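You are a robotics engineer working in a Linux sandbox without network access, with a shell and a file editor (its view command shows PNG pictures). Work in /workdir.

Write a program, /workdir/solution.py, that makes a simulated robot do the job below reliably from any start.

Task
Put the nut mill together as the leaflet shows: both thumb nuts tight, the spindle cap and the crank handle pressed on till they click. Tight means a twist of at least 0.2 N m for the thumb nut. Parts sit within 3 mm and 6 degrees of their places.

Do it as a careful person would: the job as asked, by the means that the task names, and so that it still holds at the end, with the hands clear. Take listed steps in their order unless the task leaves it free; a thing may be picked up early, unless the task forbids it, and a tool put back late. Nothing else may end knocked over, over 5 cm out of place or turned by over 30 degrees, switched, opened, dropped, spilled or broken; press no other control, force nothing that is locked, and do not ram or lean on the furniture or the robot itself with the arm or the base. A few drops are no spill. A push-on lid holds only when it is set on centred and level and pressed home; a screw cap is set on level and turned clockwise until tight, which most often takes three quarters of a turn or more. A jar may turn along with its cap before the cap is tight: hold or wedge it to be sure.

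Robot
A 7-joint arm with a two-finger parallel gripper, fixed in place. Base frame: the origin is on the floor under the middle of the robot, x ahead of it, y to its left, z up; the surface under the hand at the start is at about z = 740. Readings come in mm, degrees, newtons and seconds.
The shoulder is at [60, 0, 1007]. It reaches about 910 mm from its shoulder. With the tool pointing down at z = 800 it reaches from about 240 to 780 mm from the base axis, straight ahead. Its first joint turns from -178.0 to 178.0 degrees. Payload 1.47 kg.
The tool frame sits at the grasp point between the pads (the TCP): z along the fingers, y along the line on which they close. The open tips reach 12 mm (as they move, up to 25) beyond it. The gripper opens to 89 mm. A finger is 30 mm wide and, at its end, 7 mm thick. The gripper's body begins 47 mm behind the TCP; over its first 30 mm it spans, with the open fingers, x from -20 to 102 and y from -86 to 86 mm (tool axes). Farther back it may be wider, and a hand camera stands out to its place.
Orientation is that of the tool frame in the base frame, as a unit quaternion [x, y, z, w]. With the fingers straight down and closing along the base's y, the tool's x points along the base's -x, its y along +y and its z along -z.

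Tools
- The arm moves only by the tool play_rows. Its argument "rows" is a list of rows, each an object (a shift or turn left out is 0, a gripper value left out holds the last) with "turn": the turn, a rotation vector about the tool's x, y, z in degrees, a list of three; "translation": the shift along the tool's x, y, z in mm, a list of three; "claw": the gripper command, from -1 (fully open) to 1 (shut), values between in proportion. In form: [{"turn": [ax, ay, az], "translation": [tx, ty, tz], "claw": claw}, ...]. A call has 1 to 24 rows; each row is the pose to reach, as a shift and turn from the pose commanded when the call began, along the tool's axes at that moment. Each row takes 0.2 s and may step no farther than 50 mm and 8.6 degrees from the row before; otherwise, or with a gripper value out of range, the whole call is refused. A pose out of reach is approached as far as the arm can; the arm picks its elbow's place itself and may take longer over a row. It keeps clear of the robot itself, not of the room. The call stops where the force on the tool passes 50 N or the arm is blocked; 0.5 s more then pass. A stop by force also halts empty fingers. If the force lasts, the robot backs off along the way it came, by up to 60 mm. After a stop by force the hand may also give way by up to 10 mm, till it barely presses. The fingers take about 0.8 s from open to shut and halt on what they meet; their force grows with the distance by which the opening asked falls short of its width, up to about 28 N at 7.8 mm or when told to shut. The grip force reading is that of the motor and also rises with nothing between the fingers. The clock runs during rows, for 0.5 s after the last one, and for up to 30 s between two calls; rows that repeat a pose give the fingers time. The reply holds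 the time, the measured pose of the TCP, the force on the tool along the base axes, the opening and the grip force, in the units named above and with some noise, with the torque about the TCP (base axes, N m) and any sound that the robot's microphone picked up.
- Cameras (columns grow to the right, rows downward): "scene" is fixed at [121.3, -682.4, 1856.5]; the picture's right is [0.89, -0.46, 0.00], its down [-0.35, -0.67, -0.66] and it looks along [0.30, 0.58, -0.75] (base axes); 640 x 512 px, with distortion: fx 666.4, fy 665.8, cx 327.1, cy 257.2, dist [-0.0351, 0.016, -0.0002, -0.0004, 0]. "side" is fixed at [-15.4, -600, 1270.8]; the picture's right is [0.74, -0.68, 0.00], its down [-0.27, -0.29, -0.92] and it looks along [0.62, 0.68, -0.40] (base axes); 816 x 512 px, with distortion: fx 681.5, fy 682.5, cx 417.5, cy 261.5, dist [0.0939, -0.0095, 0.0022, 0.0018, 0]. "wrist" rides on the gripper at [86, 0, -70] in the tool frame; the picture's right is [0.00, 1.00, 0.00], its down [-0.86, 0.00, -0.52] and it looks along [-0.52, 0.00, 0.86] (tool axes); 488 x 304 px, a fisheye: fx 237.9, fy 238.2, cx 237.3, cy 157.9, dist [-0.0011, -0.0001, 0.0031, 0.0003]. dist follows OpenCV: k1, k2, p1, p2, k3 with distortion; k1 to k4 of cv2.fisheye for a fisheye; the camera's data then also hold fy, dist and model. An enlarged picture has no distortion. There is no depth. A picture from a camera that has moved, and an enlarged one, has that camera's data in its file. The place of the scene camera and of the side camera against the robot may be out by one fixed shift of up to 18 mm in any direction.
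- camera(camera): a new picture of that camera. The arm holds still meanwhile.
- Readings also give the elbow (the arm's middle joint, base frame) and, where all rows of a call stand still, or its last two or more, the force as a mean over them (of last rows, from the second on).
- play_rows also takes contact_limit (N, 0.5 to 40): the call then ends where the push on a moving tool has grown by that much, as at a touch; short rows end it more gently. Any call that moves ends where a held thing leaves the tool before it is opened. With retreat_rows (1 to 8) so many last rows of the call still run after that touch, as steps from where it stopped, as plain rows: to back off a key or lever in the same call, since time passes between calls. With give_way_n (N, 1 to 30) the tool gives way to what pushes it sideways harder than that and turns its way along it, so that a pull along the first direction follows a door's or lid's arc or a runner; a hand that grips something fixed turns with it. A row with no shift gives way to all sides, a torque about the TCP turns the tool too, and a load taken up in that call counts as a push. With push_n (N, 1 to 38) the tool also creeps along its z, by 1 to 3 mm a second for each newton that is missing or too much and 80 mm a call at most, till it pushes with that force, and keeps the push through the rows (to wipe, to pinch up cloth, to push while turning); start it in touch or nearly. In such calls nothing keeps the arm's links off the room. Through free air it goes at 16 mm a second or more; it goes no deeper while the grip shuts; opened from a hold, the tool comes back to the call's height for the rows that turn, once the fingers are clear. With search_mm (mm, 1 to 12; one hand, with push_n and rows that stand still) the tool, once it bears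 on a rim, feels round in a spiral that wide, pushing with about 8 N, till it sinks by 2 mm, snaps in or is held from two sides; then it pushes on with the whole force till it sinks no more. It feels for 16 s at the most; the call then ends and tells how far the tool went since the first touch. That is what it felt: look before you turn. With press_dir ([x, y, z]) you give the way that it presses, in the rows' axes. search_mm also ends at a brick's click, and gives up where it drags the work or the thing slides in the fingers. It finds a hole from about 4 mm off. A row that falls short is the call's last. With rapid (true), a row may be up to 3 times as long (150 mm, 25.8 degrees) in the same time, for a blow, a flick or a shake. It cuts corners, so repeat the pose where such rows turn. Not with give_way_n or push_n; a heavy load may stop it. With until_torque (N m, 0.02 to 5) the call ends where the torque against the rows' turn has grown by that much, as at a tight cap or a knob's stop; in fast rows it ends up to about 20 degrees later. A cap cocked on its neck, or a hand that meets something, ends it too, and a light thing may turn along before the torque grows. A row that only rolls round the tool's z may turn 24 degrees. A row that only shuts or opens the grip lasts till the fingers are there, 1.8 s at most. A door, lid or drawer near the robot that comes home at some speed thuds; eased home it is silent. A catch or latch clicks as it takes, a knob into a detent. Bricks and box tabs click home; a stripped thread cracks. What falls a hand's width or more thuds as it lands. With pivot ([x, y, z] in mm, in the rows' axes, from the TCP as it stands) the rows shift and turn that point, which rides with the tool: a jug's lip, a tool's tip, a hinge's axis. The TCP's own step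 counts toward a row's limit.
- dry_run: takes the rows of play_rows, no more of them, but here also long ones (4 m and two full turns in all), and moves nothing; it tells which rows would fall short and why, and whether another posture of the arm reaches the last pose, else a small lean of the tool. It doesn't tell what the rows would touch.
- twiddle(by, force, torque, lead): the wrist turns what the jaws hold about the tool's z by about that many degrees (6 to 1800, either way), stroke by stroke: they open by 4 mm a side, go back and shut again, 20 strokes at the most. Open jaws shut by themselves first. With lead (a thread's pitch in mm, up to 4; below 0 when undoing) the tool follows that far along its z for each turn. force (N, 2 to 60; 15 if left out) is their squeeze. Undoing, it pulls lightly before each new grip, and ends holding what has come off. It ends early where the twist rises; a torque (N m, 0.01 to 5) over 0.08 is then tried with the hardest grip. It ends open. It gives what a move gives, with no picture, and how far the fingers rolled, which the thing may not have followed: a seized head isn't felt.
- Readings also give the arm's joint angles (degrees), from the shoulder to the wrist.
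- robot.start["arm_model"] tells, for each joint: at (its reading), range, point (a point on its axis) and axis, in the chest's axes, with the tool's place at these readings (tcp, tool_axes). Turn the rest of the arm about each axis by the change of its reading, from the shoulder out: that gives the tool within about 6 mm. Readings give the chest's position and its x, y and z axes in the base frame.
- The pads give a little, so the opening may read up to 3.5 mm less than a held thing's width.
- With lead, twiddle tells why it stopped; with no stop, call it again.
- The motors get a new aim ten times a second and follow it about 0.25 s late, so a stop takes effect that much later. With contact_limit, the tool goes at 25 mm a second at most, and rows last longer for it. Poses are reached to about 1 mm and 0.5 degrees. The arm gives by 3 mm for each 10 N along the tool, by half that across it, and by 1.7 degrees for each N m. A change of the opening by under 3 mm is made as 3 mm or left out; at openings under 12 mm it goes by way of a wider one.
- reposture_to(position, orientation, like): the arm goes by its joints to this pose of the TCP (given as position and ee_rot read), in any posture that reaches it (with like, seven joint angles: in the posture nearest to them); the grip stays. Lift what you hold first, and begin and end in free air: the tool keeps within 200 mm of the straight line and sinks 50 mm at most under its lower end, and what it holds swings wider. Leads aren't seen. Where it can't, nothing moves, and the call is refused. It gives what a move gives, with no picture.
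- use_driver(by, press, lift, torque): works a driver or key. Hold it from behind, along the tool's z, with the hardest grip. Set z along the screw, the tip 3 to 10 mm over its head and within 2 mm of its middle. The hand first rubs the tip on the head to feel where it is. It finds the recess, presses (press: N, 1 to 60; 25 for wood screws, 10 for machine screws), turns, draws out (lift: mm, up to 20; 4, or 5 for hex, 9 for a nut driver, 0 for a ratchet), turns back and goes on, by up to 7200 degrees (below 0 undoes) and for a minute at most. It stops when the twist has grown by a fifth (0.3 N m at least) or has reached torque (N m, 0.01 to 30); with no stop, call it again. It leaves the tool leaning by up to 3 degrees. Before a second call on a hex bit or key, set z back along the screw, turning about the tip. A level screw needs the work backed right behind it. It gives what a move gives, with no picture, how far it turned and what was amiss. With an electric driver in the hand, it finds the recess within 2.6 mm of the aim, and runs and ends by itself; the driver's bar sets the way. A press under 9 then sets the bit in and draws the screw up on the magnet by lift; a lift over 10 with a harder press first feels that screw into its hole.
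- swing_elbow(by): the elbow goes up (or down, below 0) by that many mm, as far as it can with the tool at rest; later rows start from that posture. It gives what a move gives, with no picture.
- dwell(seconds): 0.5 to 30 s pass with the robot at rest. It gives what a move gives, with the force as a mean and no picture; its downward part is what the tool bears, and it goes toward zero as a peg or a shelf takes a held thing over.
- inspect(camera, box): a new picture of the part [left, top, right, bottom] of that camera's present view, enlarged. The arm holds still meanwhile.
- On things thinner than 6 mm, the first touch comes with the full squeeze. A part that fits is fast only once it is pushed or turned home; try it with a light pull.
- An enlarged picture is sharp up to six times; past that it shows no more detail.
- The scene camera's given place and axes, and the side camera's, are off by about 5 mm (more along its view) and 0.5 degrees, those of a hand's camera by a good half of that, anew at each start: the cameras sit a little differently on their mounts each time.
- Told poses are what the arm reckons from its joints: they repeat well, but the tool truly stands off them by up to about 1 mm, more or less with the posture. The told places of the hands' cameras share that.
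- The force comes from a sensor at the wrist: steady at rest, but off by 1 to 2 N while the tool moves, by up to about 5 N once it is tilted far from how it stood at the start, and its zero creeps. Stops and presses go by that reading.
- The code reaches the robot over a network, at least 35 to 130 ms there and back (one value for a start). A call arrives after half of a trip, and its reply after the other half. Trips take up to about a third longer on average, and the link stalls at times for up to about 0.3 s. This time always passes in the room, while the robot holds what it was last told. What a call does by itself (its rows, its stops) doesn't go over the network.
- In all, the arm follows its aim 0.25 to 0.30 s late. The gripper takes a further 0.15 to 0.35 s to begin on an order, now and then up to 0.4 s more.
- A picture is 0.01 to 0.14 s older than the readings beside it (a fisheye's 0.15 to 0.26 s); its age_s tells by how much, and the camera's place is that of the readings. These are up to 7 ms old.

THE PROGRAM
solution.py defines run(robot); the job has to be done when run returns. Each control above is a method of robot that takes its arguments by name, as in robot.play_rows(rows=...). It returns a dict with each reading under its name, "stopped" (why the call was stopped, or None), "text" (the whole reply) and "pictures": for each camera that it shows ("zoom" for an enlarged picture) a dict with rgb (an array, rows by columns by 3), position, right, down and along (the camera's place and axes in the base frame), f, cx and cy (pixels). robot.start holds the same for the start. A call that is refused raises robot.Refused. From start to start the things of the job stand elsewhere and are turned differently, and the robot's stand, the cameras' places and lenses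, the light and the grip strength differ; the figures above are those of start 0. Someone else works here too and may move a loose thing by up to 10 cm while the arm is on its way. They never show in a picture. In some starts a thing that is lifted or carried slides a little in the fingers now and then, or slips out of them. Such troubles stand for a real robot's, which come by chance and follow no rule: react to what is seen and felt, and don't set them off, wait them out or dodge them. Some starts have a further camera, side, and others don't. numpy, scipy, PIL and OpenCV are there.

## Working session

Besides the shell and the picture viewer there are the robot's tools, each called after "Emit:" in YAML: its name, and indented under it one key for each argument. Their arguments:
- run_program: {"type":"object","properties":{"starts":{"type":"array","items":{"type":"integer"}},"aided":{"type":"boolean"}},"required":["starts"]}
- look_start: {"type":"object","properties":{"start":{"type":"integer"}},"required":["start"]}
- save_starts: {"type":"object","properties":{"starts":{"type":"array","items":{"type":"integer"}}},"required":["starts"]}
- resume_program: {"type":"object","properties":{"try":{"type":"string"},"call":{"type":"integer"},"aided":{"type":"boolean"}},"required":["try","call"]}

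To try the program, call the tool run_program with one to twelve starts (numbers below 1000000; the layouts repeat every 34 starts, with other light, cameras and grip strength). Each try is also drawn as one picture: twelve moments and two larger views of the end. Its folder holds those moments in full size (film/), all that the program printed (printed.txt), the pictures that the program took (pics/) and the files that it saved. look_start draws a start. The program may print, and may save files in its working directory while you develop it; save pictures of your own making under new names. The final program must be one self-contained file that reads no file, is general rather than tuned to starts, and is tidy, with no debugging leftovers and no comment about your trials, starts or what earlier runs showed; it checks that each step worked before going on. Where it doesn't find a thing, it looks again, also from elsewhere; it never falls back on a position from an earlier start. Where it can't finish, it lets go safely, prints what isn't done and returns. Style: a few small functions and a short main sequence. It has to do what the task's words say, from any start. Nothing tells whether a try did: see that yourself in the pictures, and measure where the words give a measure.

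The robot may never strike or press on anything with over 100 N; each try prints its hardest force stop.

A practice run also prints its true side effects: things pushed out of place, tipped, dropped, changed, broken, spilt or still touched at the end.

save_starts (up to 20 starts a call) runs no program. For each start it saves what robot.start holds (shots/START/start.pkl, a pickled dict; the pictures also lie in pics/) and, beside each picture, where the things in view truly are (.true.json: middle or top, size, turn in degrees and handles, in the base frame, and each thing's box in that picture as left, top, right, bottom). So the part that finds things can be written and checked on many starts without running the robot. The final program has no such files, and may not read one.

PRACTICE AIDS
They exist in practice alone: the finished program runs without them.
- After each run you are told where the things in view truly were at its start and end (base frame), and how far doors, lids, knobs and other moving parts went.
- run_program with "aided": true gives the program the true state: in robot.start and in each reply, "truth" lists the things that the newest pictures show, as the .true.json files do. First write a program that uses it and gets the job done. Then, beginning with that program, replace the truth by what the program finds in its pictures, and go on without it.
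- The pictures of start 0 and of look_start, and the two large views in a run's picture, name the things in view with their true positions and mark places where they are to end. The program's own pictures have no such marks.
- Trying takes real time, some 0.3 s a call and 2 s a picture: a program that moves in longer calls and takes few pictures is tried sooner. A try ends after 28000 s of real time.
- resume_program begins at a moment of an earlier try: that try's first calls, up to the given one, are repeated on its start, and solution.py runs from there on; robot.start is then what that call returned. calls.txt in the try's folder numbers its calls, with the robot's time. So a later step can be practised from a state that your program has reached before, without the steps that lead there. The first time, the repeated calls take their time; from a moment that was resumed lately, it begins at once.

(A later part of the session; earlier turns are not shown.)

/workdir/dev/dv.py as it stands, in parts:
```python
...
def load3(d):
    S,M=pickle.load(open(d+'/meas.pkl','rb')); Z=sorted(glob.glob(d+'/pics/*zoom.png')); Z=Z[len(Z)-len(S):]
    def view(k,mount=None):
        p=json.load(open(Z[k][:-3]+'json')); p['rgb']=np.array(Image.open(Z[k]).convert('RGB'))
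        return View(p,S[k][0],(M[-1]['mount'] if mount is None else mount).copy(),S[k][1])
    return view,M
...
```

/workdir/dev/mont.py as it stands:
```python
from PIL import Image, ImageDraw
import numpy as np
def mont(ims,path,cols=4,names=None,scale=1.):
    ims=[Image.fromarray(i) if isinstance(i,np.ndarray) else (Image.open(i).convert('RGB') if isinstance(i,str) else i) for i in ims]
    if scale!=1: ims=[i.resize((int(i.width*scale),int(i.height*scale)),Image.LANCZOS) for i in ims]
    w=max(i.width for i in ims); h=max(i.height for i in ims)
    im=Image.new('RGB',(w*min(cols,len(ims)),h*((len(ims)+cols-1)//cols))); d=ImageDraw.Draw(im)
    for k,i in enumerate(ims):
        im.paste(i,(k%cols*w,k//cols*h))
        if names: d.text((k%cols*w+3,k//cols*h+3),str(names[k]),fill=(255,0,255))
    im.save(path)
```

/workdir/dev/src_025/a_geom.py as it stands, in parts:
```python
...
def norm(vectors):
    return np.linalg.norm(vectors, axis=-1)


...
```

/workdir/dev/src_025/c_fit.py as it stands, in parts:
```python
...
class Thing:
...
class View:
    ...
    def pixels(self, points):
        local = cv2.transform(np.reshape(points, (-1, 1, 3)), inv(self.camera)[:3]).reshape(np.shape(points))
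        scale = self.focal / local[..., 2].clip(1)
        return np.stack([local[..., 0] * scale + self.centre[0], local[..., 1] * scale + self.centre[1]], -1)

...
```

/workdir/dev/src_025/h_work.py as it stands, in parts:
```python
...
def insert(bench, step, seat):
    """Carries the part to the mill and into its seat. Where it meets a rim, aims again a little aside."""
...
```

```bash
cd /workdir; for n in 50 71; do echo "== $n"; awk '/=== step 9/{f=1} f' runs/025_start$n/log.txt | grep -vE "feel|see (base|nut)" | cut -c1-260 | head -42; done
```

```text
== 50
[435] === step 9 t 660.30
[435] plan nut 5.15 [ -2.12 697.17 767.35 -57.88  -0.  ] [  4.9  529.03 921.35  86.4   -0.  ]
[444]    grasped 25.80 [ 0.3   0.07 -0.08]
[445]       > ['stopped in row 7: the held thing left the tool; the commanded pose is now the measured one'] [0.1 0.  0.2] 0.00
[446] MISHAP the part has slipped out of the fingers False hand at [ 25.08 167.05 145.8 ] TRUE [ 58.3 131.    0. ] tilt 180 yaw -10.0
[461] find nut | 0.89 0.00 [660. -62.] up | 0.28 0.00 [660. -68.] -83 | 0.28 0.00 [660. -68.] -83 | 0.27 0.00 [660. -68.] -87
[465] find nut | 0.77 0.00 [660. -62.] up | 0.16 0.00 [662. -57.] 64 | 0.15 0.00 [662. -70.] -80 | 0.15 0.00 [662. -70.] -80
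[465] plan nut 4.81 [ -5.37 662.91 767.35   5.37   0.  ] [  4.9  529.03 921.35  86.4   -0.  ]
[474]    grasped 26.50 [ 0.24  0.17 -0.16]
[481]    see stud tip 0.67 0.95 d [ 0.6 -0.8 -0. ] turn [-0.  0.  0.] 
[491]    lowered to -0.27
[492]       > ['fingers rolled: 1140.0', 'strokes: 7'] [ 0.38 -0.13 -0.01] 40.10
[493]       > ['fingers rolled: 900.0', 'strokes: 6'] [ 0.09 -0.19  0.01] 39.10
[494]       > ['fingers rolled: 900.0', 'strokes: 6'] [ 0.21 -0.53  0.23] 39.10
[495]       > ['fingers rolled: 900.0', 'strokes: 6'] [ 0.12 -0.43  0.47] 39.10
[496]       > ['fingers rolled: 900.0', 'strokes: 6'] [ 0.03 -0.28  0.95] 39.10
[497] MISHAP the nut does not get tight False hand at [-50.69  -0.66 186.7 ] TRUE [-50.   -0.1 154. ] tilt 180 yaw 9.0
[501] SEAT nut 0.81 0.71 [-0.64 -0.62  0.44] -0.00 TRUE [-50.   -0.1 154. ] tilt 180 yaw 9.0
[501] plan nut 8.69 [  4.86 528.42 921.8   86.16  -0.02] [  4.78 529.01 921.35  86.23  -0.  ]
[511]    grasped 26.90 [-0.79 -0.44  0.68]
[512]       > ['fingers rolled: 1140.0', 'strokes: 7'] [0.3  0.08 0.64] 40.80
[513]       > ['fingers rolled: 890.0', 'strokes: 6'] [ 0.27 -0.18  1.4 ] 40.80
[514]       > ['fingers rolled: 900.0', 'strokes: 6'] [0.12 0.12 1.  ] 40.80
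[515]       > ['fingers rolled: 900.0', 'strokes: 6'] [-0.29  0.1   1.62] 40.80
[516]       > ['fingers rolled: 900.0', 'strokes: 6'] [-0.02 -0.18  1.39] 40.50
[517] MISHAP the nut does not get tight False hand at [-50.61  -2.06 182.3 ] TRUE [-50.   -1.1 154. ] tilt 180 yaw -48.0
[521] SEAT nut 0.73 0.34 [-0.61 -0.58 -0.18] -0.00 TRUE [-50.   -1.1 154. ] tilt 180 yaw -48.0
[521] plan nut 8.66 [  4.86 528.47 921.17  86.16  -0.02] [  4.78 529.01 921.35  86.23  -0.  ]
[531]    grasped 26.90 [0.1  0.06 0.87]
[532]       > ['fingers rolled: 1140.0', 'strokes: 7'] [ 0.02 -0.23  0.62] 40.80
[533]       > ['fingers rolled: 890.0', 'strokes: 6'] [0.12 0.09 0.51] 40.50
[534]       > ['fingers rolled: 900.0', 'strokes: 6'] [ 0.2  -0.14  0.8 ] 40.10
[535]       > ['fingers rolled: 900.0', 'strokes: 6'] [-0.14  0.18  0.54] 39.10
[536]       > ['fingers rolled: 900.0', 'strokes: 6'] [0.41 0.66 0.88] 39.10
[537] MISHAP the nut does not get tight False hand at [-49.89  -0.97 186.5 ] TRUE [-50.   -1.1 154. ] tilt 180 yaw -87.0
[541] SEAT nut 0.74 0.31 [-0.59 -0.61 -1.34] -0.00 TRUE [-50.   -1.1 154. ] tilt 180 yaw -87.0
[541] plan nut 8.69 [  4.85 528.44 920.01  86.16  -0.01] [  4.78 529.01 921.35  86.23  -0.  ]
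[551]    grasped 26.90 [0.01 0.24 0.67]
[552]       > ['fingers rolled: 1140.0', 'strokes: 7'] [0.3  0.   1.05] 40.80
[553]       > ['fingers rolled: 890.0', 'strokes: 6'] [0.43 0.05 0.47] 40.80
[554]       > ['fingers rolled: 910.0', 'strokes: 6'] [ 0.3  -0.31  0.84] 40.80
[555]       > ['fingers rolled: 890.0', 'strokes: 6'] [0.52 0.52 0.76] 40.80
== 71
[369] === step 9 t 580.60
[369] plan nut 5.51 [ 15.01 650.11 767.35 -15.01  -0.  ] [ 16.9  553.29 921.35  73.47  -0.  ]
[378]    grasped 26.00 [-0.32  0.03  0.32]
[379]       > ['stopped in row 8: the held thing left the tool; the commanded pose is now the measured one'] [-0.4  0.2  0.4] 0.00
[380] MISHAP the part has slipped out of the fingers False hand at [-57.15  98.24 164.8 ] TRUE [-54.  98.   0.] tilt 90 yaw 82.0
[395] find nut | 0.56 0.00 [629. 165.] 82 | 0.56 0.00 [629. 165.] 82 | 0.54 0.00 [629. 165.] -98 | 0.54 0.00 [629. 165.] -98
[399] find nut | 0.60 0.00 [628. 166.] 82 | 0.60 0.00 [628. 166.] 82 | 0.59 0.00 [629. 165.] 82 | 0.59 0.00 [628. 165.] -98
[399] regrip nut 12.60 [ 16.05 655.84 770.69  65.95 -35.  ] [-10.07 640.58 763.16  10.07  55.  ]
[408]    grasped 26.70 [-0.6  -0.09  0.32]
[409]       > ['stopped in row 9: the held thing left the tool; the commanded pose is now the measured one'] [-0.6  0.2  0.2] 0.00
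[410] MISHAP the part has slipped out of the fingers False hand at [-71.33 101.03 184.7 ] TRUE [-38. 153.   0.] tilt 180 yaw 50.0
[425] find nut | 0.89 0.00 [683. 149.] up | 0.52 0.26 [ 877. -288.] -151 | 0.42 0.32 [ 878. -288.] 33 | 0.38 0.33 [ 877. -288.] 27
[429] find nut | 0.76 0.00 [684. 149.] up | 0.20 0.00 [685. 153.] 72 | 0.20 0.00 [685. 153.] 72 | 0.20 0.00 [685. 153.] 72
[429] plan nut 5.36 [ 12.3  699.55 767.35  47.7    0.  ] [ 16.9  553.29 921.35  73.47  -0.  ]
[438]    grasped 26.50 [-0.52  0.03  0.31]
[445]    see stud tip 0.58 0.93 d [ 0.28 -0.21  0.  ] turn [-0.  0.  0.] 
[453]    lowered to -0.05
[454]       > ['fingers rolled: 1120.0', 'strokes: 7'] [ 0.05 -0.13  0.57] 40.00
[455]       > ['fingers rolled: 900.0', 'strokes: 6'] [-0.21 -0.29  0.71] 39.20
[456]       > ['fingers rolled: 900.0', 'strokes: 6'] [-0.31 -0.35  0.47] 39.20
[457]       > ['fingers rolled: 900.0', 'strokes: 6'] [-0.32 -0.48  0.61] 39.20
[458]       > ['fingers rolled: 900.0', 'strokes: 6'] [-0.19 -0.48  0.9 ] 39.20
[459] MISHAP the nut does not get tight False hand at [-49.94  -0.18 184.9 ] TRUE [-50.   0. 154.] tilt 180 yaw 30.0
[463] SEAT nut 0.81 0.45 [ 0.63  0.03 -0.8 ] 0.00 TRUE [-50.   0. 154.] tilt 180 yaw 30.0
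[463] plan nut 8.11 [ 16.8  553.41 920.56  73.42   0.04] [ 16.86 553.58 921.35  73.35  -0.  ]
[473]    grasped 26.50 [-0.13 -0.61  0.82]
[474]       > ['fingers rolled: 1120.0', 'strokes: 7'] [-0.34 -0.34  0.68] 40.00
[475]       > ['fingers rolled: 900.0', 'strokes: 6'] [-0.02 -0.29  0.61] 39.20
[476]       > ['fingers rolled: 900.0', 'strokes: 6'] [-0.42 -0.42  0.23] 39.20
[477]       > ['fingers rolled: 900.0', 'strokes: 6'] [-0.18 -0.75  0.47] 39.20
[478]       > ['fingers rolled: 900.0', 'strokes: 6'] [-0.11 -0.4   0.37] 39.20
[479] MISHAP the nut does not get tight False hand at [-50.04  -0.48 182.  ] TRUE [-50.  -1. 154.] tilt 180 yaw -8.0
[483] SEAT nut 0.82 0.69 [ 0.54 -0.53  0.29] 0.00 TRUE [-50.  -1. 154.] tilt 180 yaw -8.0
[483] plan nut 8.47 [ 16.82 552.9  921.64  73.39   0.02] [ 16.86 553.58 921.35  73.35  -0.  ]
[493]    grasped 26.50 [-0.12 -0.77  0.46]
[494]       > ['fingers rolled: 1120.0', 'strokes: 7'] [ 0.01 -0.37  0.43] 40.00
[495]       > ['fingers rolled: 900.0', 'strokes: 6'] [-0.19 -0.41  0.9 ] 39.20
[496]       > ['fingers rolled: 900.0', 'strokes: 6'] [ 0.28 -0.72  0.52] 39.20
[497]       > ['fingers rolled: 900.0', 'strokes: 6'] [ 0.37 -0.22  0.78] 39.20
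[498]       > ['fingers rolled: 900.0', 'strokes: 6'] [ 0.93 -0.37  0.1 ] 38.80
[499] MISHAP the nut does not get tight False hand at [-50.13   1.32 187.  ] TRUE [-50.   0. 154.] tilt 180 yaw -43.0
[503] SEAT nut 0.81 0.48 [ 0.63  0.03 -0.77] 0.00 TRUE [-50.   0. 154.] tilt 180 yaw -43.0
```

```bash
cd /workdir; grep -h "lowered to" -A2 runs/025_start4[4789]/log.txt | grep -B1 -A1 "fingers rolled" | cut -c1-250 | head -24; cat > dev/t_x.py <<'E'
from dv import *
ims=[];names=[]
for d in ('runs/025_start50','runs/025_start71'):
    view,M=load3(d); n={0:0,180:0}
    for m in M:
        if m['kind']=='nut' and not m['load']:
            tr=[x for x in m['truth'] if x['name']=='thumb nut']
            if not tr: continue
            x=min(tr,key=lambda x:norm(np.array(x['centre'])-m['after'][:3,3]))
            if x['tilt'] in n and n[x['tilt']]<3:
                n[x['tilt']]+=1; v=view(m['shot']); t=Thing('nut',m['after']); px=v.pixels(t.skin); c=(px.min(0)+px.max(0))/2; r=(px.max(0)-px.min(0)).max()*.6
                im=np.clip(np.exp(v.image)-20,0,255).astype(np.uint8); s=400/(2*r)
                ims.append(cv2.warpAffine(im,np.array([[s,0,200-s*c[0]],[0,s,200-s*c[1]]]),(400,400),flags=cv2.INTER_CUBIC)); names.append('%s %d tilt %d'%(d[-2:],m['call'],x['tilt']))
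mont(ims,'/tmp/m.png',3,names)
E
python3 dev/t_x.py
```

```text
[347]    lowered to 7.15
[348]       > ['fingers rolled: 1120.0', 'strokes: 7'] [ 0.51 -0.02 -0.25] 39.20
[349]       > ['fingers rolled: 900.0', 'strokes: 6'] [-0.19 -0.51 -0.17] 39.20
--
[382]    lowered to 7.64
[383]       > ['fingers rolled: 1130.0', 'strokes: 7'] [ 0.3  -0.58 -0.31] 39.20
[384]       > ['fingers rolled: 900.0', 'strokes: 6'] [ 0.6  -0.25 -0.12] 39.20
--
--
[372]    lowered to 7.88
[373]       > ['fingers rolled: 1120.0', 'strokes: 7'] [ 0.06  0.39 -0.25] 39.10
[374]       > ['fingers rolled: 900.0', 'strokes: 6'] [ 0.11  0.05 -0.47] 39.10
--
[406]    lowered to 7.42
[407]       > ['fingers rolled: 1140.0', 'strokes: 7'] [ 0.52  0.25 -0.41] 40.10
[408]       > ['fingers rolled: 890.0', 'strokes: 6'] [ 0.48  0.07 -0.6 ] 39.10
--
--
[366]    lowered to 7.71
[367]       > ['fingers rolled: 1050.0', 'strokes: 7'] [0.64 0.28 0.54] 39.90
[368]       > ['fingers rolled: 900.0', 'strokes: 6'] [0.63 0.18 0.66] 39.30
--
[400]    lowered to 7.75
[401]       > ['fingers rolled: 1030.0', 'strokes: 7'] [0.25 0.3  0.6 ] 39.90
```

View /tmp/m.png

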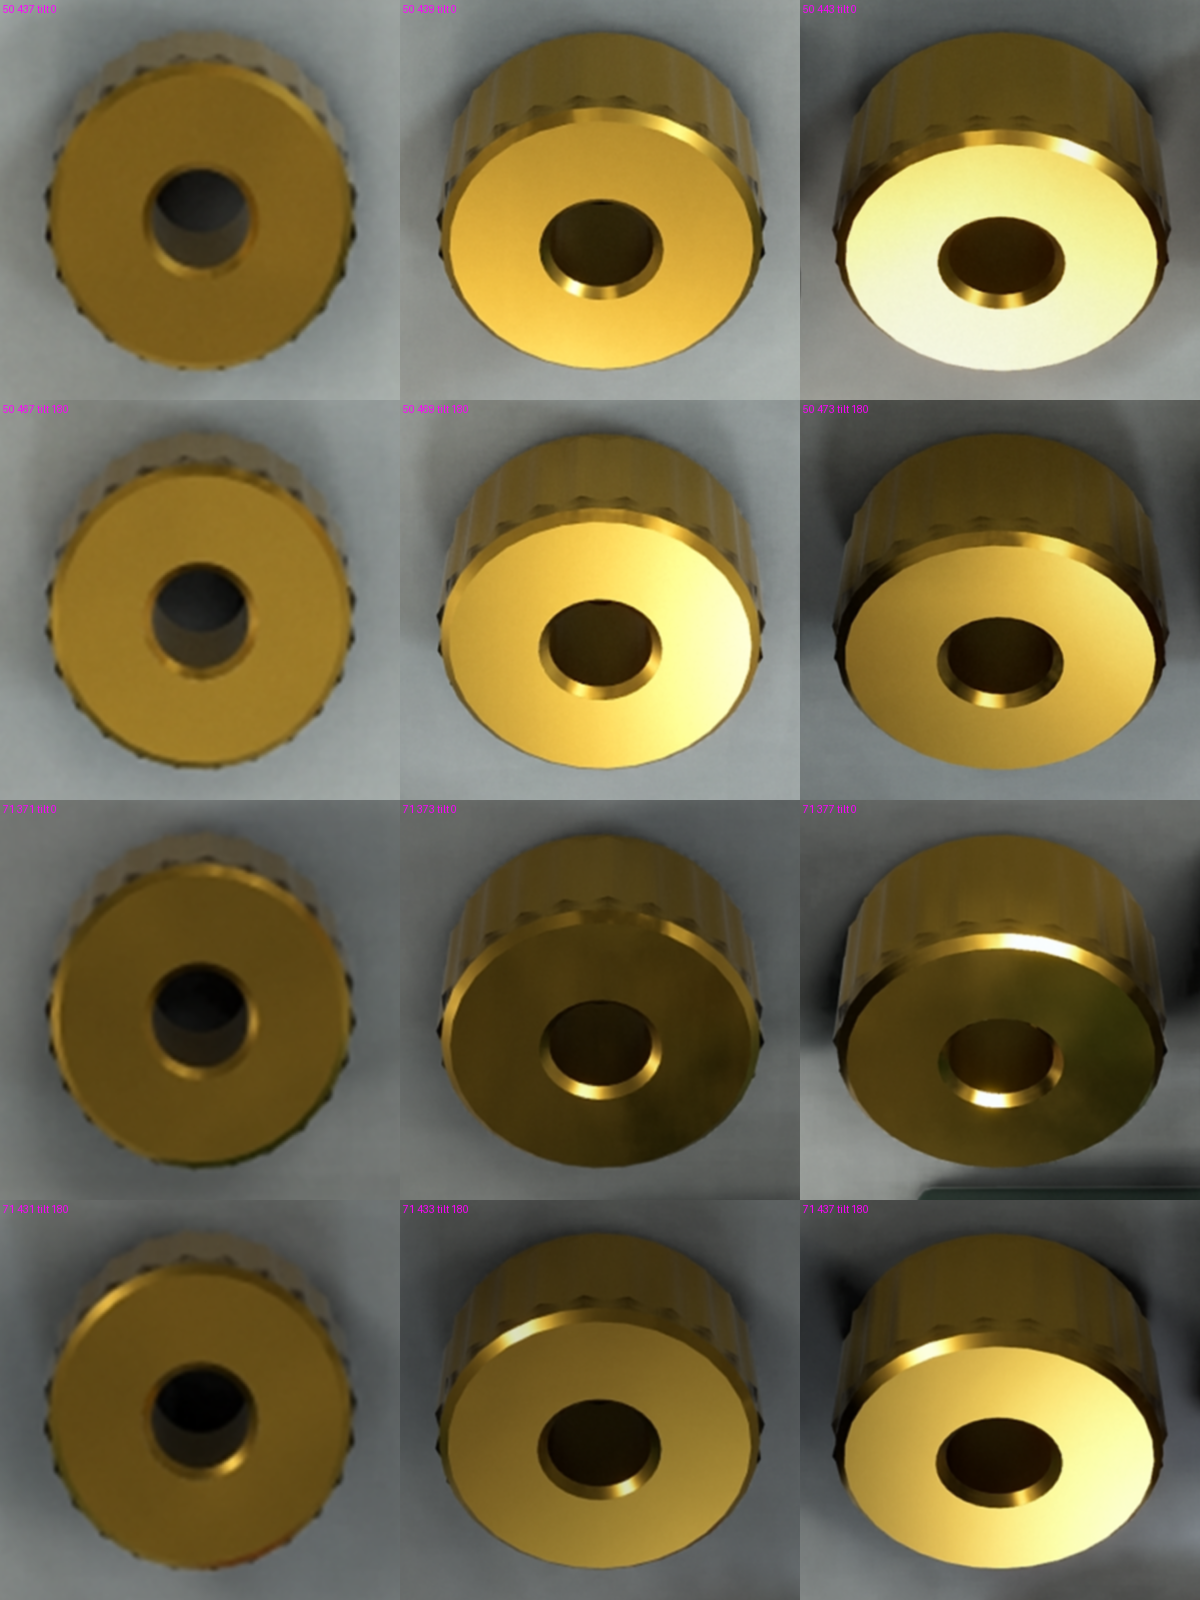

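```bash
cd /workdir; ls pics | head -30; ls runs | head -12; ls runs/00[1-4]*/ | head -60; grep -l -i leaflet dev/*.py
```

```text
m.png
m1.png
m2.png
m_cap.png
m_handle.png
001_start0
003_start0
004_start0
005_start0
006_start0
006_start8
007_start0
008_start0
009_start0
009_start1
009_start11
009_start12
runs/001_start0/:
calls.txt
film
film.png
pics
printed.txt
solution.py

runs/003_start0/:
calls.txt
film
film.png
leaf.png
leaf0.png
leaf1.png
leaf2.png
leaf3.png
leaf4.png
leaf5.png
leaf6.png
leaf7.png
leaf8.png
p0.png
p1.png
p2.png
p3.png
p4.png
pics
printed.txt
solution.py

runs/004_start0/:
calls.txt
film
film.png
pics
printed.txt
solution.py
dev/lay_data.py
dev/m_exp1.py
dev/m_exp2.py
dev/t_find.py
dev/t_stat.py
```

```bash
cd /workdir; python3 - <<'E'
import sys,glob; sys.path.insert(0,'dev')
from mont import *
F=sorted(glob.glob('runs/003_start0/leaf*.png')); print([(f,Image.open(f).size) for f in F])
mont(F,'/tmp/m.png',4,None,0.8)
E
```

```text
[('runs/003_start0/leaf.png', (816, 510)), ('runs/003_start0/leaf0.png', (816, 510)), ('runs/003_start0/leaf1.png', (816, 510)), ('runs/003_start0/leaf2.png', (816, 510)), ('runs/003_start0/leaf3.png', (816, 510)), ('runs/003_start0/leaf4.png', (816, 510)), ('runs/003_start0/leaf5.png', (816, 510)), ('runs/003_start0/leaf6.png', (816, 510)), ('runs/003_start0/leaf7.png', (816, 510)), ('runs/003_start0/leaf8.png', (816, 510))]
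```

View /tmp/m.png

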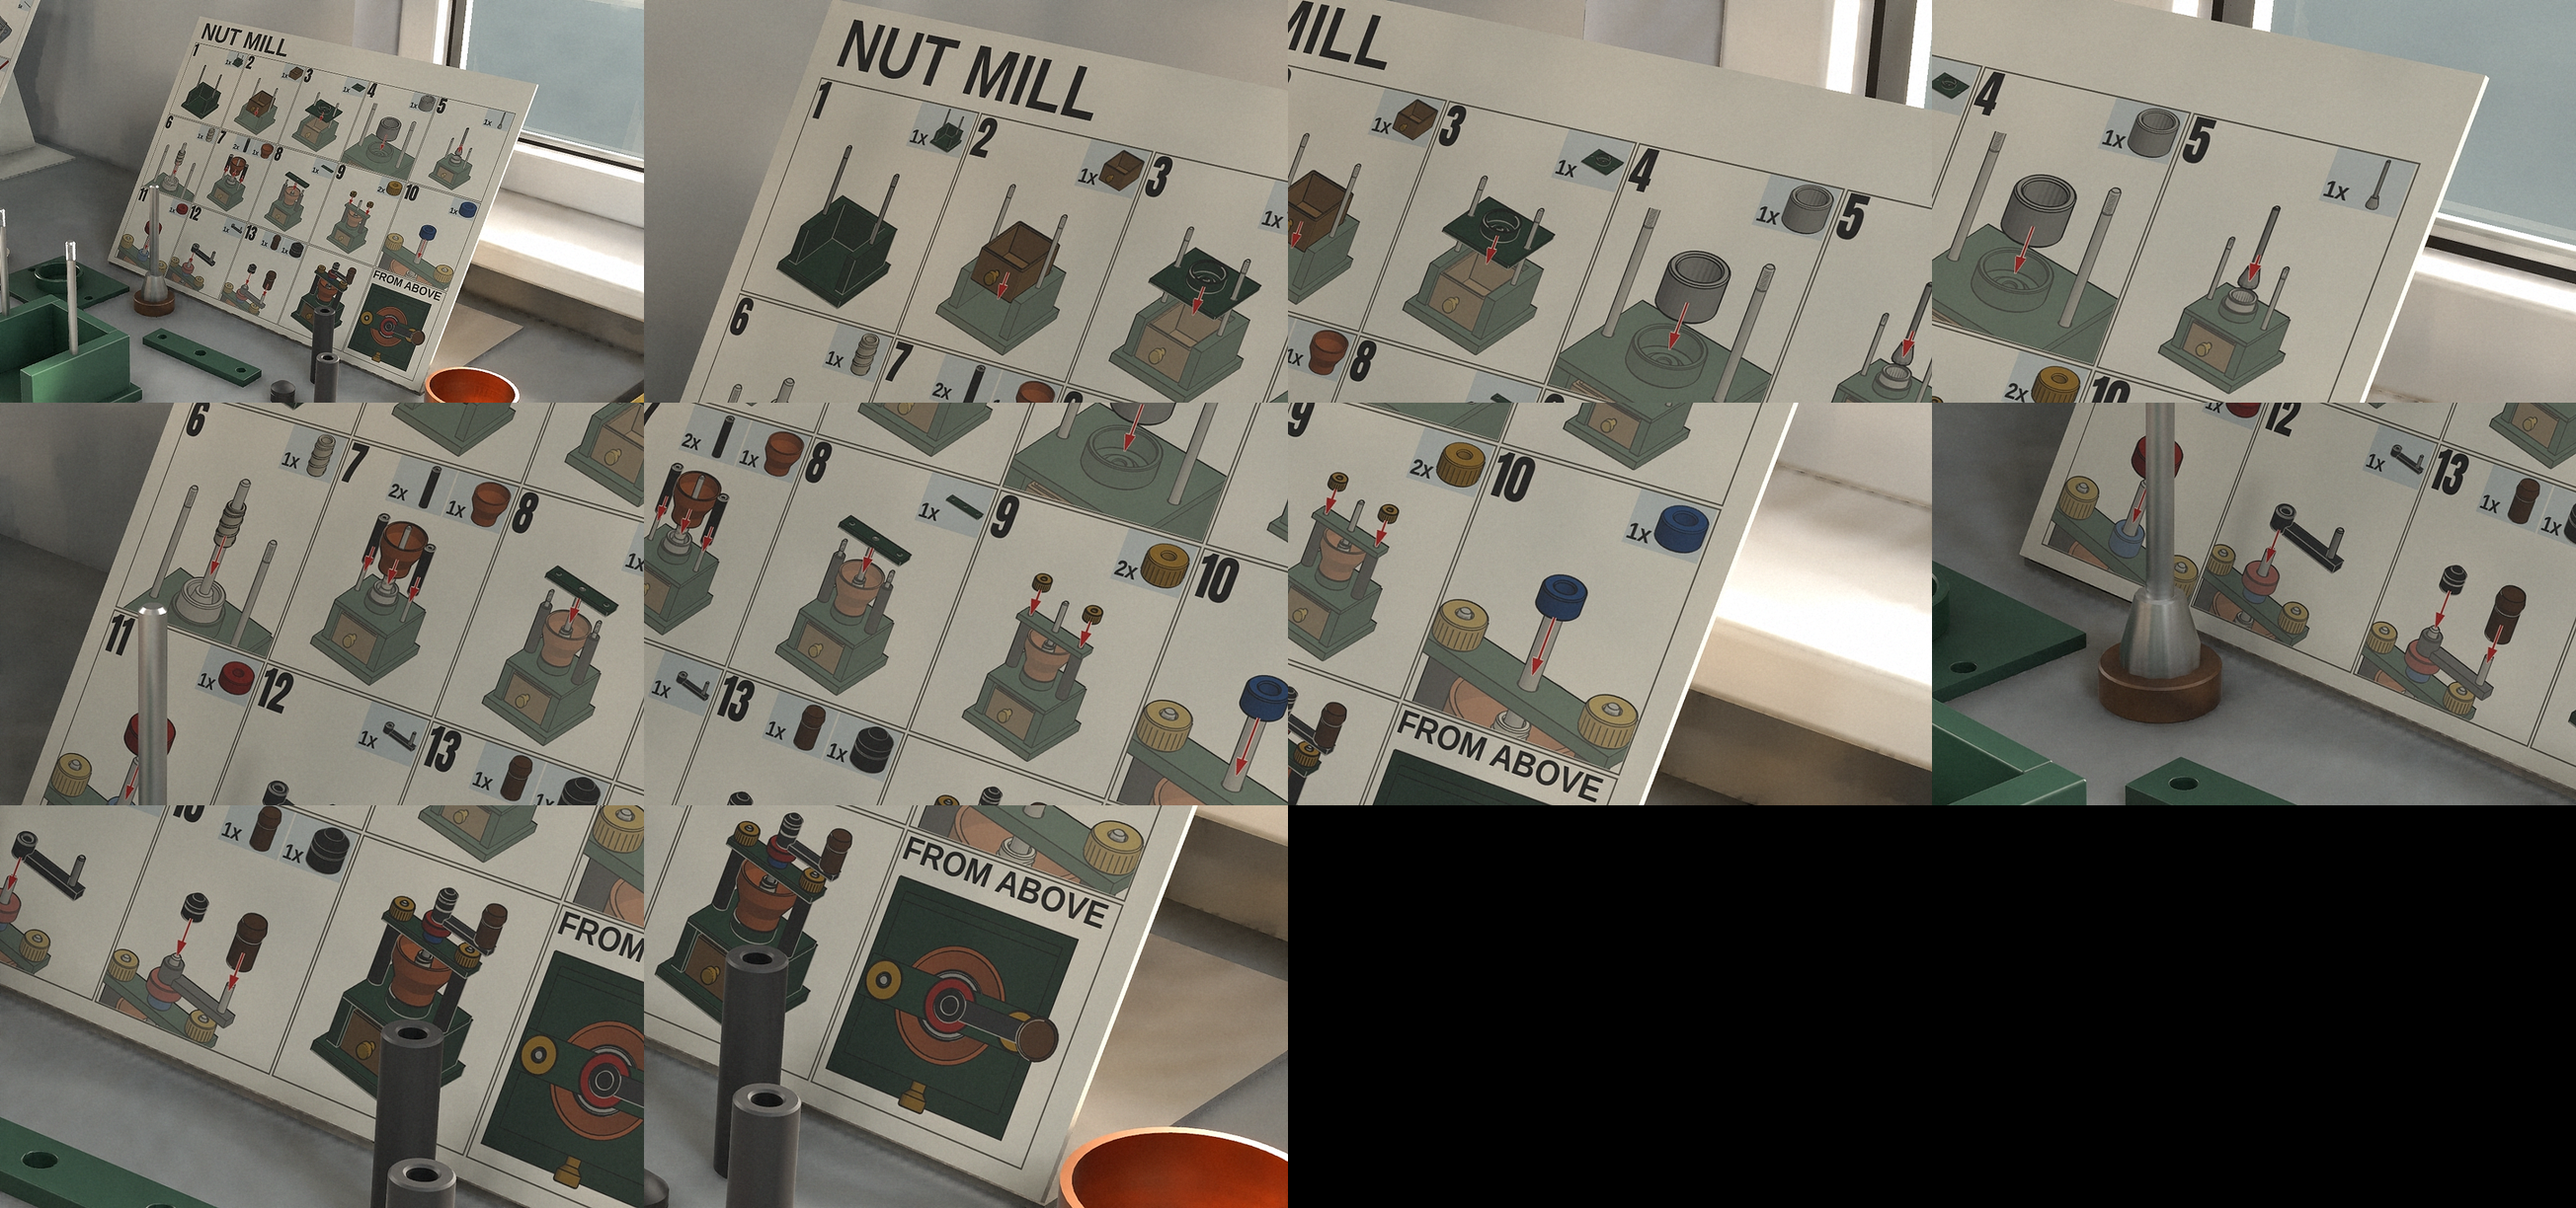

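```bash
cd /workdir; for n in 39 46 49 70 73; do echo "== $n"; grep -E "MISHAP|regrip|drag|find .*\|" runs/025_start$n/log.txt | awk -F'[][]' '$2>64' | cut -c1-170; done; echo; awk '/=== step 8/{f=1} /=== step 9/{f=0} f' runs/025_start50/log.txt | grep -vE "see base" | cut -c1-150 | head -48
```

```text
== 39
[269] MISHAP the hopper has moved False hand at [281.16 212.08  93.4 ] TRUE [219.3 158.9   0. ] tilt 0 yaw 49.0
[284] find hopper | 0.91 0.00 [ 690. -213.] up | 0.39 0.00 [ 695. -202.] 0 | 0.39 0.00 [ 695. -202.] 0 | 0.39 0.00 [ 695. -202.] 0
[288] find hopper | 0.84 0.00 [ 689. -214.] up | 0.24 0.00 [ 686. -218.] up | 0.23 0.00 [ 694. -202.] 0 | 0.23 0.00 [ 694. -202.] 0
[299] MISHAP stopped in row 8: the held thing left the tool; the commanded pose is now the measured one True hand at [218.9  158.47 189.2 ] TRUE [181.3 158.2 -26. ] tilt 
[314] find hopper | 0.74 0.00 [ 691. -174.] 80 | 0.74 0.00 [ 691. -174.] 80 | 0.74 0.00 [ 691. -174.] 80 | 0.74 0.00 [ 691. -174.] 80
[318] find hopper | 0.63 0.00 [ 690. -173.] 80 | 0.63 0.00 [ 690. -173.] 80 | 0.63 0.00 [ 690. -173.] 80 | 0.63 0.00 [ 690. -173.] 80
[318] regrip hopper 5.47 [-12.64 707.62 785.01  92.64 -27.  ] [ 19.24 465.37 789.33  10.76  45.  ]
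== 46
[82] MISHAP the part has slipped out of the fingers False hand at [ -0.39 -48.93  99.6 ] TRUE [-0.2 -2.6 12. ] tilt 0 yaw 0.0
[103] regrip deck 5.17 [ 26.15 803.4  773.75   0.55  15.  ] [ 26.11 673.02 773.75   3.89  15.  ]
[108] MISHAP the deck has moved False hand at [221.5  164.95  68.1 ] TRUE [154.9 211.5   0. ] tilt 0 yaw -113.0
[123] find deck | 0.77 0.00 [647. 376.] up | 0.45 0.00 [648. 386.] up | 0.43 0.00 [646. 366.] up
[305] MISHAP the part has slipped out of the fingers False hand at [ 131.57 -231.97  197.6 ] TRUE [ 172.5 -226.4  -25. ] tilt 72 yaw -97.0
[320] find hopper | 0.67 0.01 [800. -30.] 22 | 0.67 0.01 [800. -30.] 22 | 0.67 0.01 [800. -30.] 22 | 0.67 0.01 [800. -30.] 22
[324] find hopper | 0.74 0.00 [801. -31.] 22 | 0.74 0.00 [801. -31.] 22 | 0.74 0.00 [801. -31.] 22 | 0.74 0.00 [801. -31.] 22
[324] regrip hopper 2.65 [ -2.15 812.89 785.64  24.15  13.  ] [ 27.02 651.86 785.64  24.98  13.  ]
[338] MISHAP the part has slipped out of the fingers False hand at [ 69.32 155.18 196.7 ] TRUE [ 58.3 147.2   0. ] tilt 0 yaw -90.0
[353] find hopper | 0.90 0.00 [574. 285.] up | 0.35 0.01 [568. 290.] up | 0.34 0.00 [580. 290.] up | 0.33 0.00 [586. 280.] 0
[357] find hopper | 0.91 0.01 [574. 284.] up | 0.24 0.00 [585. 280.] 0 | 0.23 0.00 [570. 288.] up | 0.22 0.00 [578. 288.] up
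[396] MISHAP the part has slipped out of the fingers False hand at [123.36 -98.12 265.1 ] TRUE [ 121.3 -102.5    0. ] tilt 0 yaw -83.0
[411] find bridge | 0.78 0.00 [711.  66.] up | 0.43 0.00 [716.  54.] up | 0.42 0.00 [732.  20.] up | 0.40 0.00 [690. 111.] up
== 49
[192] MISHAP the part has slipped out of the fingers False hand at [-20.29 -78.14 284.2 ] TRUE [-23.2 -66.6   5. ] tilt 79 yaw -167.0
[215] find auger | 0.71 0.01 [591. -32.] up | 0.29 0.00 [593. -26.] -107 | 0.27 0.00 [782.  54.] -102 | 0.26 0.00 [589. -32.] 7
[219] find auger | 0.64 0.08 [590. -32.] up | 0.26 0.00 [593. -24.] -106 | 0.26 0.00 [597. -32.] 163 | 0.26 0.00 [597. -32.] 163
[315] MISHAP the hopper has moved False hand at [ 146.69 -152.97   59.7 ] TRUE [  58. -116.    0.] tilt 0 yaw 93.0
[330] find hopper | 0.88 0.00 [671. -55.] up | 0.34 0.00 [675. -43.] 7 | 0.31 0.00 [679. -65.] 0 | 0.31 0.00 [679. -65.] 0
[334] find hopper | 0.91 0.00 [671. -55.] up | 0.23 0.00 [679. -64.] 0 | 0.23 0.00 [679. -64.] 0 | 0.20 0.00 [670. -67.] 7
[362] drag bridge 24.42 [  10.48  722.24  770.92 -100.47   30.  ] [  10.07  751.76  770.92 -100.06   30.  ]
[388] MISHAP the part has slipped out of the fingers False hand at [127.33   7.56 147.  ] TRUE [130.1   4.7   0. ] tilt 0 yaw -97.0
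[403] find bridge | 0.80 0.00 [741.  68.] up | 0.55 0.00 [742.  78.] up | 0.45 0.00 [746. 118.] up | 0.40 0.00 [735.  19.] up
[414] MISHAP the part has slipped out of the fingers False hand at [130.53   7.27  81.  ] TRUE [130.1   4.7   0. ] tilt 0 yaw -97.0
[429] find bridge | 0.81 0.00 [741.  68.] up | 0.50 0.00 [740.  58.] up | 0.46 0.00 [747. 117.] up | 0.41 0.00 [736.  18.] up
== 70
[133] MISHAP the part has slipped out of the fingers False hand at [-200.93  -38.15  217.3 ] TRUE [-205.   -33.2    0. ] tilt 0 yaw -88.0
[148] find burr ring | 0.57 0.00 [391.  87.] up | 0.45 0.00 [710. -10.] -127 | 0.36 0.01 [ 661. -189.] 93 | 0.36 0.00 [ 660. -189.] 93
[152] find burr ring | 0.57 0.00 [390.  88.] up | 0.24 0.00 [396.  84.] up | 0.19 0.00 [395.  91.] 137 | 0.19 0.00 [392.  86.] 168
[323] drag bridge 17.58 [  5.51 707.72 770.68  89.01  38.  ] [  5.28 737.58 770.68  89.23  38.  ]
[474] MISHAP the part has slipped out of the fingers False hand at [  20.03 -223.79  150.1 ] TRUE [  22.2 -234.4    0. ] tilt 0 yaw 112.0
[489] find red ring | 0.90 0.00 [ 611. -122.] up | -0.13 0.36 [ 599. -110.] 153 | -0.14 0.33 [ 601. -134.] -107 | -0.15 0.55 [ 359. -203.] -93
[493] find red ring | 0.87 0.00 [ 610. -122.] up | 0.17 0.02 [ 601. -131.] -156 | 0.17 0.02 [ 601. -131.] -156 | -0.03 0.13 [ 601. -112.] 156
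== 73
[128] MISHAP the burr ring has moved False hand at [ 272.05 -125.41   40.9 ] TRUE [ 189.6 -145.7    0. ] tilt 0 yaw -61.0
[143] find burr ring | 0.66 0.00 [ 386. -179.] up | 0.50 0.00 [477. 294.] 81 | 0.50 0.00 [477. 294.] 87 | 0.38 0.00 [ 386. -187.] 153
[147] find burr ring | 0.55 0.00 [ 384. -178.] up | 0.26 0.00 [ 394. -174.] -20 | 0.20 0.00 [ 359. -164.] -4 | 0.19 0.03 [ 390. -174.] 156
[463] MISHAP the part has slipped out of the fingers False hand at [205.26 -36.68 266.4 ] TRUE [202.5 -29.5   0. ] tilt 7 yaw 0.0
[478] find red ring | 0.90 0.00 [ 500. -194.] up | 0.17 0.00 [ 491. -186.] 162 | 0.09 0.08 [ 513. -200.] -53 | 0.00 0.18 [ 514. -191.] -13
[482] find red ring | 0.83 0.00 [ 500. -194.] up | 0.25 0.00 [ 513. -190.] -15 | 0.18 0.00 [ 492. -184.] 161 | 0.15 0.00 [ 514. -193.] -30

[294] === step 8 t 455.40
[294] drag bridge 19.17 [ -5.32 637.21 770.68  95.14  38.  ] [ -9.49 673.68 770.68  99.3   38.  ]
[296]    see bridge 0.78 0.95 d [-0.55 -0.9  -0.43] turn [ 0.    0.   -0.19] err [-0.2 -2.3 -0. ] t0
[298]    see bridge 0.81 0.94 d [0.73 0.3  0.58] turn [0.   0.   0.23] err [ 0.1 -1.3 -0. ] t0
[301]       feel False left [0.19 0.33 0.62] f [ 0.18  0.17 -0.04] 39.10
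[302]    see bridge 0.77 0.88 d [0.22 0.03 0.17] turn [ 0.    0.   -0.05] err [ 0.1 -1.1 -0. ] t0
[303]    grasped 27.90 [ 0.28  0.17 -0.02]
[305]       feel False left [-0.17  0.17  0.6 ] f [ 0.21  0.03 -0.24] 27.90
[307] plan bridge 12.06 [ -4.65 666.7  771.64 -85.55  14.8 ] [ -0.61 528.73 915.84 -88.11  15.  ]
[310]    see bridge 0.81 0.92 d [ 0.59 -0.5   0.16] turn [ 0.   -0.    0.08] err [ 1.1 -1.9  1.8] t0
[312]    see bridge 0.78 0.85 d [-0.5   0.48 -0.13] turn [ 0.   -0.    0.13] err [ 0.7 -1.4  1.8] t0
[315]       feel False left [0.08 0.16 1.36] f [0.12 0.23 0.38] 38.40
[316]    see bridge 0.73 0.83 d [ 0.26 -0.12  0.07] turn [ 0.   -0.    0.03] err [ 0.8 -1.6  1.8] t0
[317]    grasped 27.90 [0.15 0.28 0.43]
[320]    see bridge 0.67 0.94 d [-0.29  0.08  1.29] turn [-0.    0.1  -0.08] err [ 0.4 -1.3  0.5] t1
[320]    see bridge 0.67 0.94 d [-0.29  0.08  1.3 ] turn [-0.    0.09 -0.08] err [ 0.4 -1.3  0.5] t1
[324]    see bridge 0.71 0.97 d [0.01 0.02 0.06] turn [-0.01  0.04  0.  ] err [-0.  -1.2 -0.3] t0
[324]    see bridge 0.71 0.96 d [0.   0.02 0.08] turn [-0.    0.03  0.  ] err [-0.  -1.2 -0.3] t0
[327]       feel True left [ 0.48 -0.47  5.62] f [0.02 0.23 0.46] 27.90
[329]       feel True left [ 0.58 -0.07  5.72] f [-0.06  0.02  0.47] 27.90
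[329]    lowered to 53.72
[331]       feel False left [-0.5  -0.1  -0.38] f [ 0.14  0.15 -1.64] 27.90
[334]    see bridge 0.72 0.96 d [ 0.04  0.   -0.08] turn [-0.01 -0.01  0.01] err [-0.1 -1.3  0.1] t1
[334]    see bridge 0.72 0.96 d [ 0.03  0.   -0.08] turn [-0.01 -0.01  0.01] err [-0.1 -1.3  0.1] t1
[337]       feel True left [ 0.21 -0.24  5.91] f [0.02 0.08 0.43] 27.90
[339]       feel True left [-0.29 -0.34  5.91] f [0.   0.05 0.47] 27.90
[339]    lowered to 53.91
[341]       feel False left [-0.2  -0.2   0.01] f [ 0.03  0.4  -1.62] 27.90
[344]    see bridge 0.71 0.96 d [ 0.01 -0.   -0.01] turn [-0.   -0.01  0.01] err [-0.1 -1.6  0.3] t0
[344]    see bridge 0.71 0.96 d [ 0.01 -0.    0.  ] turn [-0.   -0.02  0.  ] err [-0.1 -1.6  0.3] t0
[347]       feel True left [0.45 0.05 5.79] f [-0.05  0.26  0.31] 27.90
[349]       feel True left [ 0.35 -0.25  5.79] f [0.04 0.39 0.3 ] 27.90
[349]    lowered to 53.79
[351]       feel False left [0.2  0.4  0.19] f [-0.05  0.29 -1.65] 27.90
[354]    see bridge 0.70 0.96 d [ 0.02  0.01 -0.06] turn [ 0.01  0.01 -0.03] err [ 0.9 -1.8  0.1] t0
[354]    see bridge 0.71 0.97 d [ 0.01  0.01 -0.02] turn [ 0.   -0.01 -0.04] err [ 0.9 -1.8  0. ] t0
[357]       feel True left [-0.17  0.07  6.21] f [0.   0.23 0.33] 27.90
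[359]       feel True left [0.23 0.27 6.21] f [-0.03  0.15  0.46] 27.90
[359]    lowered to 54.21
[361]       feel False left [-0.4  -0.4  -0.09] f [ 0.33  0.24 -1.54] 27.90
[364]    see bridge 0.71 0.97 d [ 0.02  0.   -0.04] turn [-0.    0.03 -0.01] err [ 0.1 -1.5 -0.2] t1
[364]    see bridge 0.71 0.97 d [ 0.01  0.   -0.03] turn [-0.    0.02 -0.01] err [ 0.1 -1.5 -0.2] t1
[367]       feel True left [0.03 0.43 5.83] f [0.17 0.12 0.38] 27.90
[369]       feel True left [0.23 0.23 5.83] f [0.1  0.27 0.31] 27.90
[369]    lowered to 53.83
[371]       feel False left [-0.5  -0.4  -0.17] f [ 0.24  0.25 -1.76] 27.90
[374]    see bridge 0.71 0.96 d [ 0.    0.01 -0.  ] turn [-0.   -0.01 -0.02] err [ 0.3 -1.6  0.1] t1
[374]    see bridge 0.71 0.96 d [ 0.    0.   -0.01] turn [ 0.   -0.01 -0.01] err [ 0.3 -1.6  0.1] t1
```

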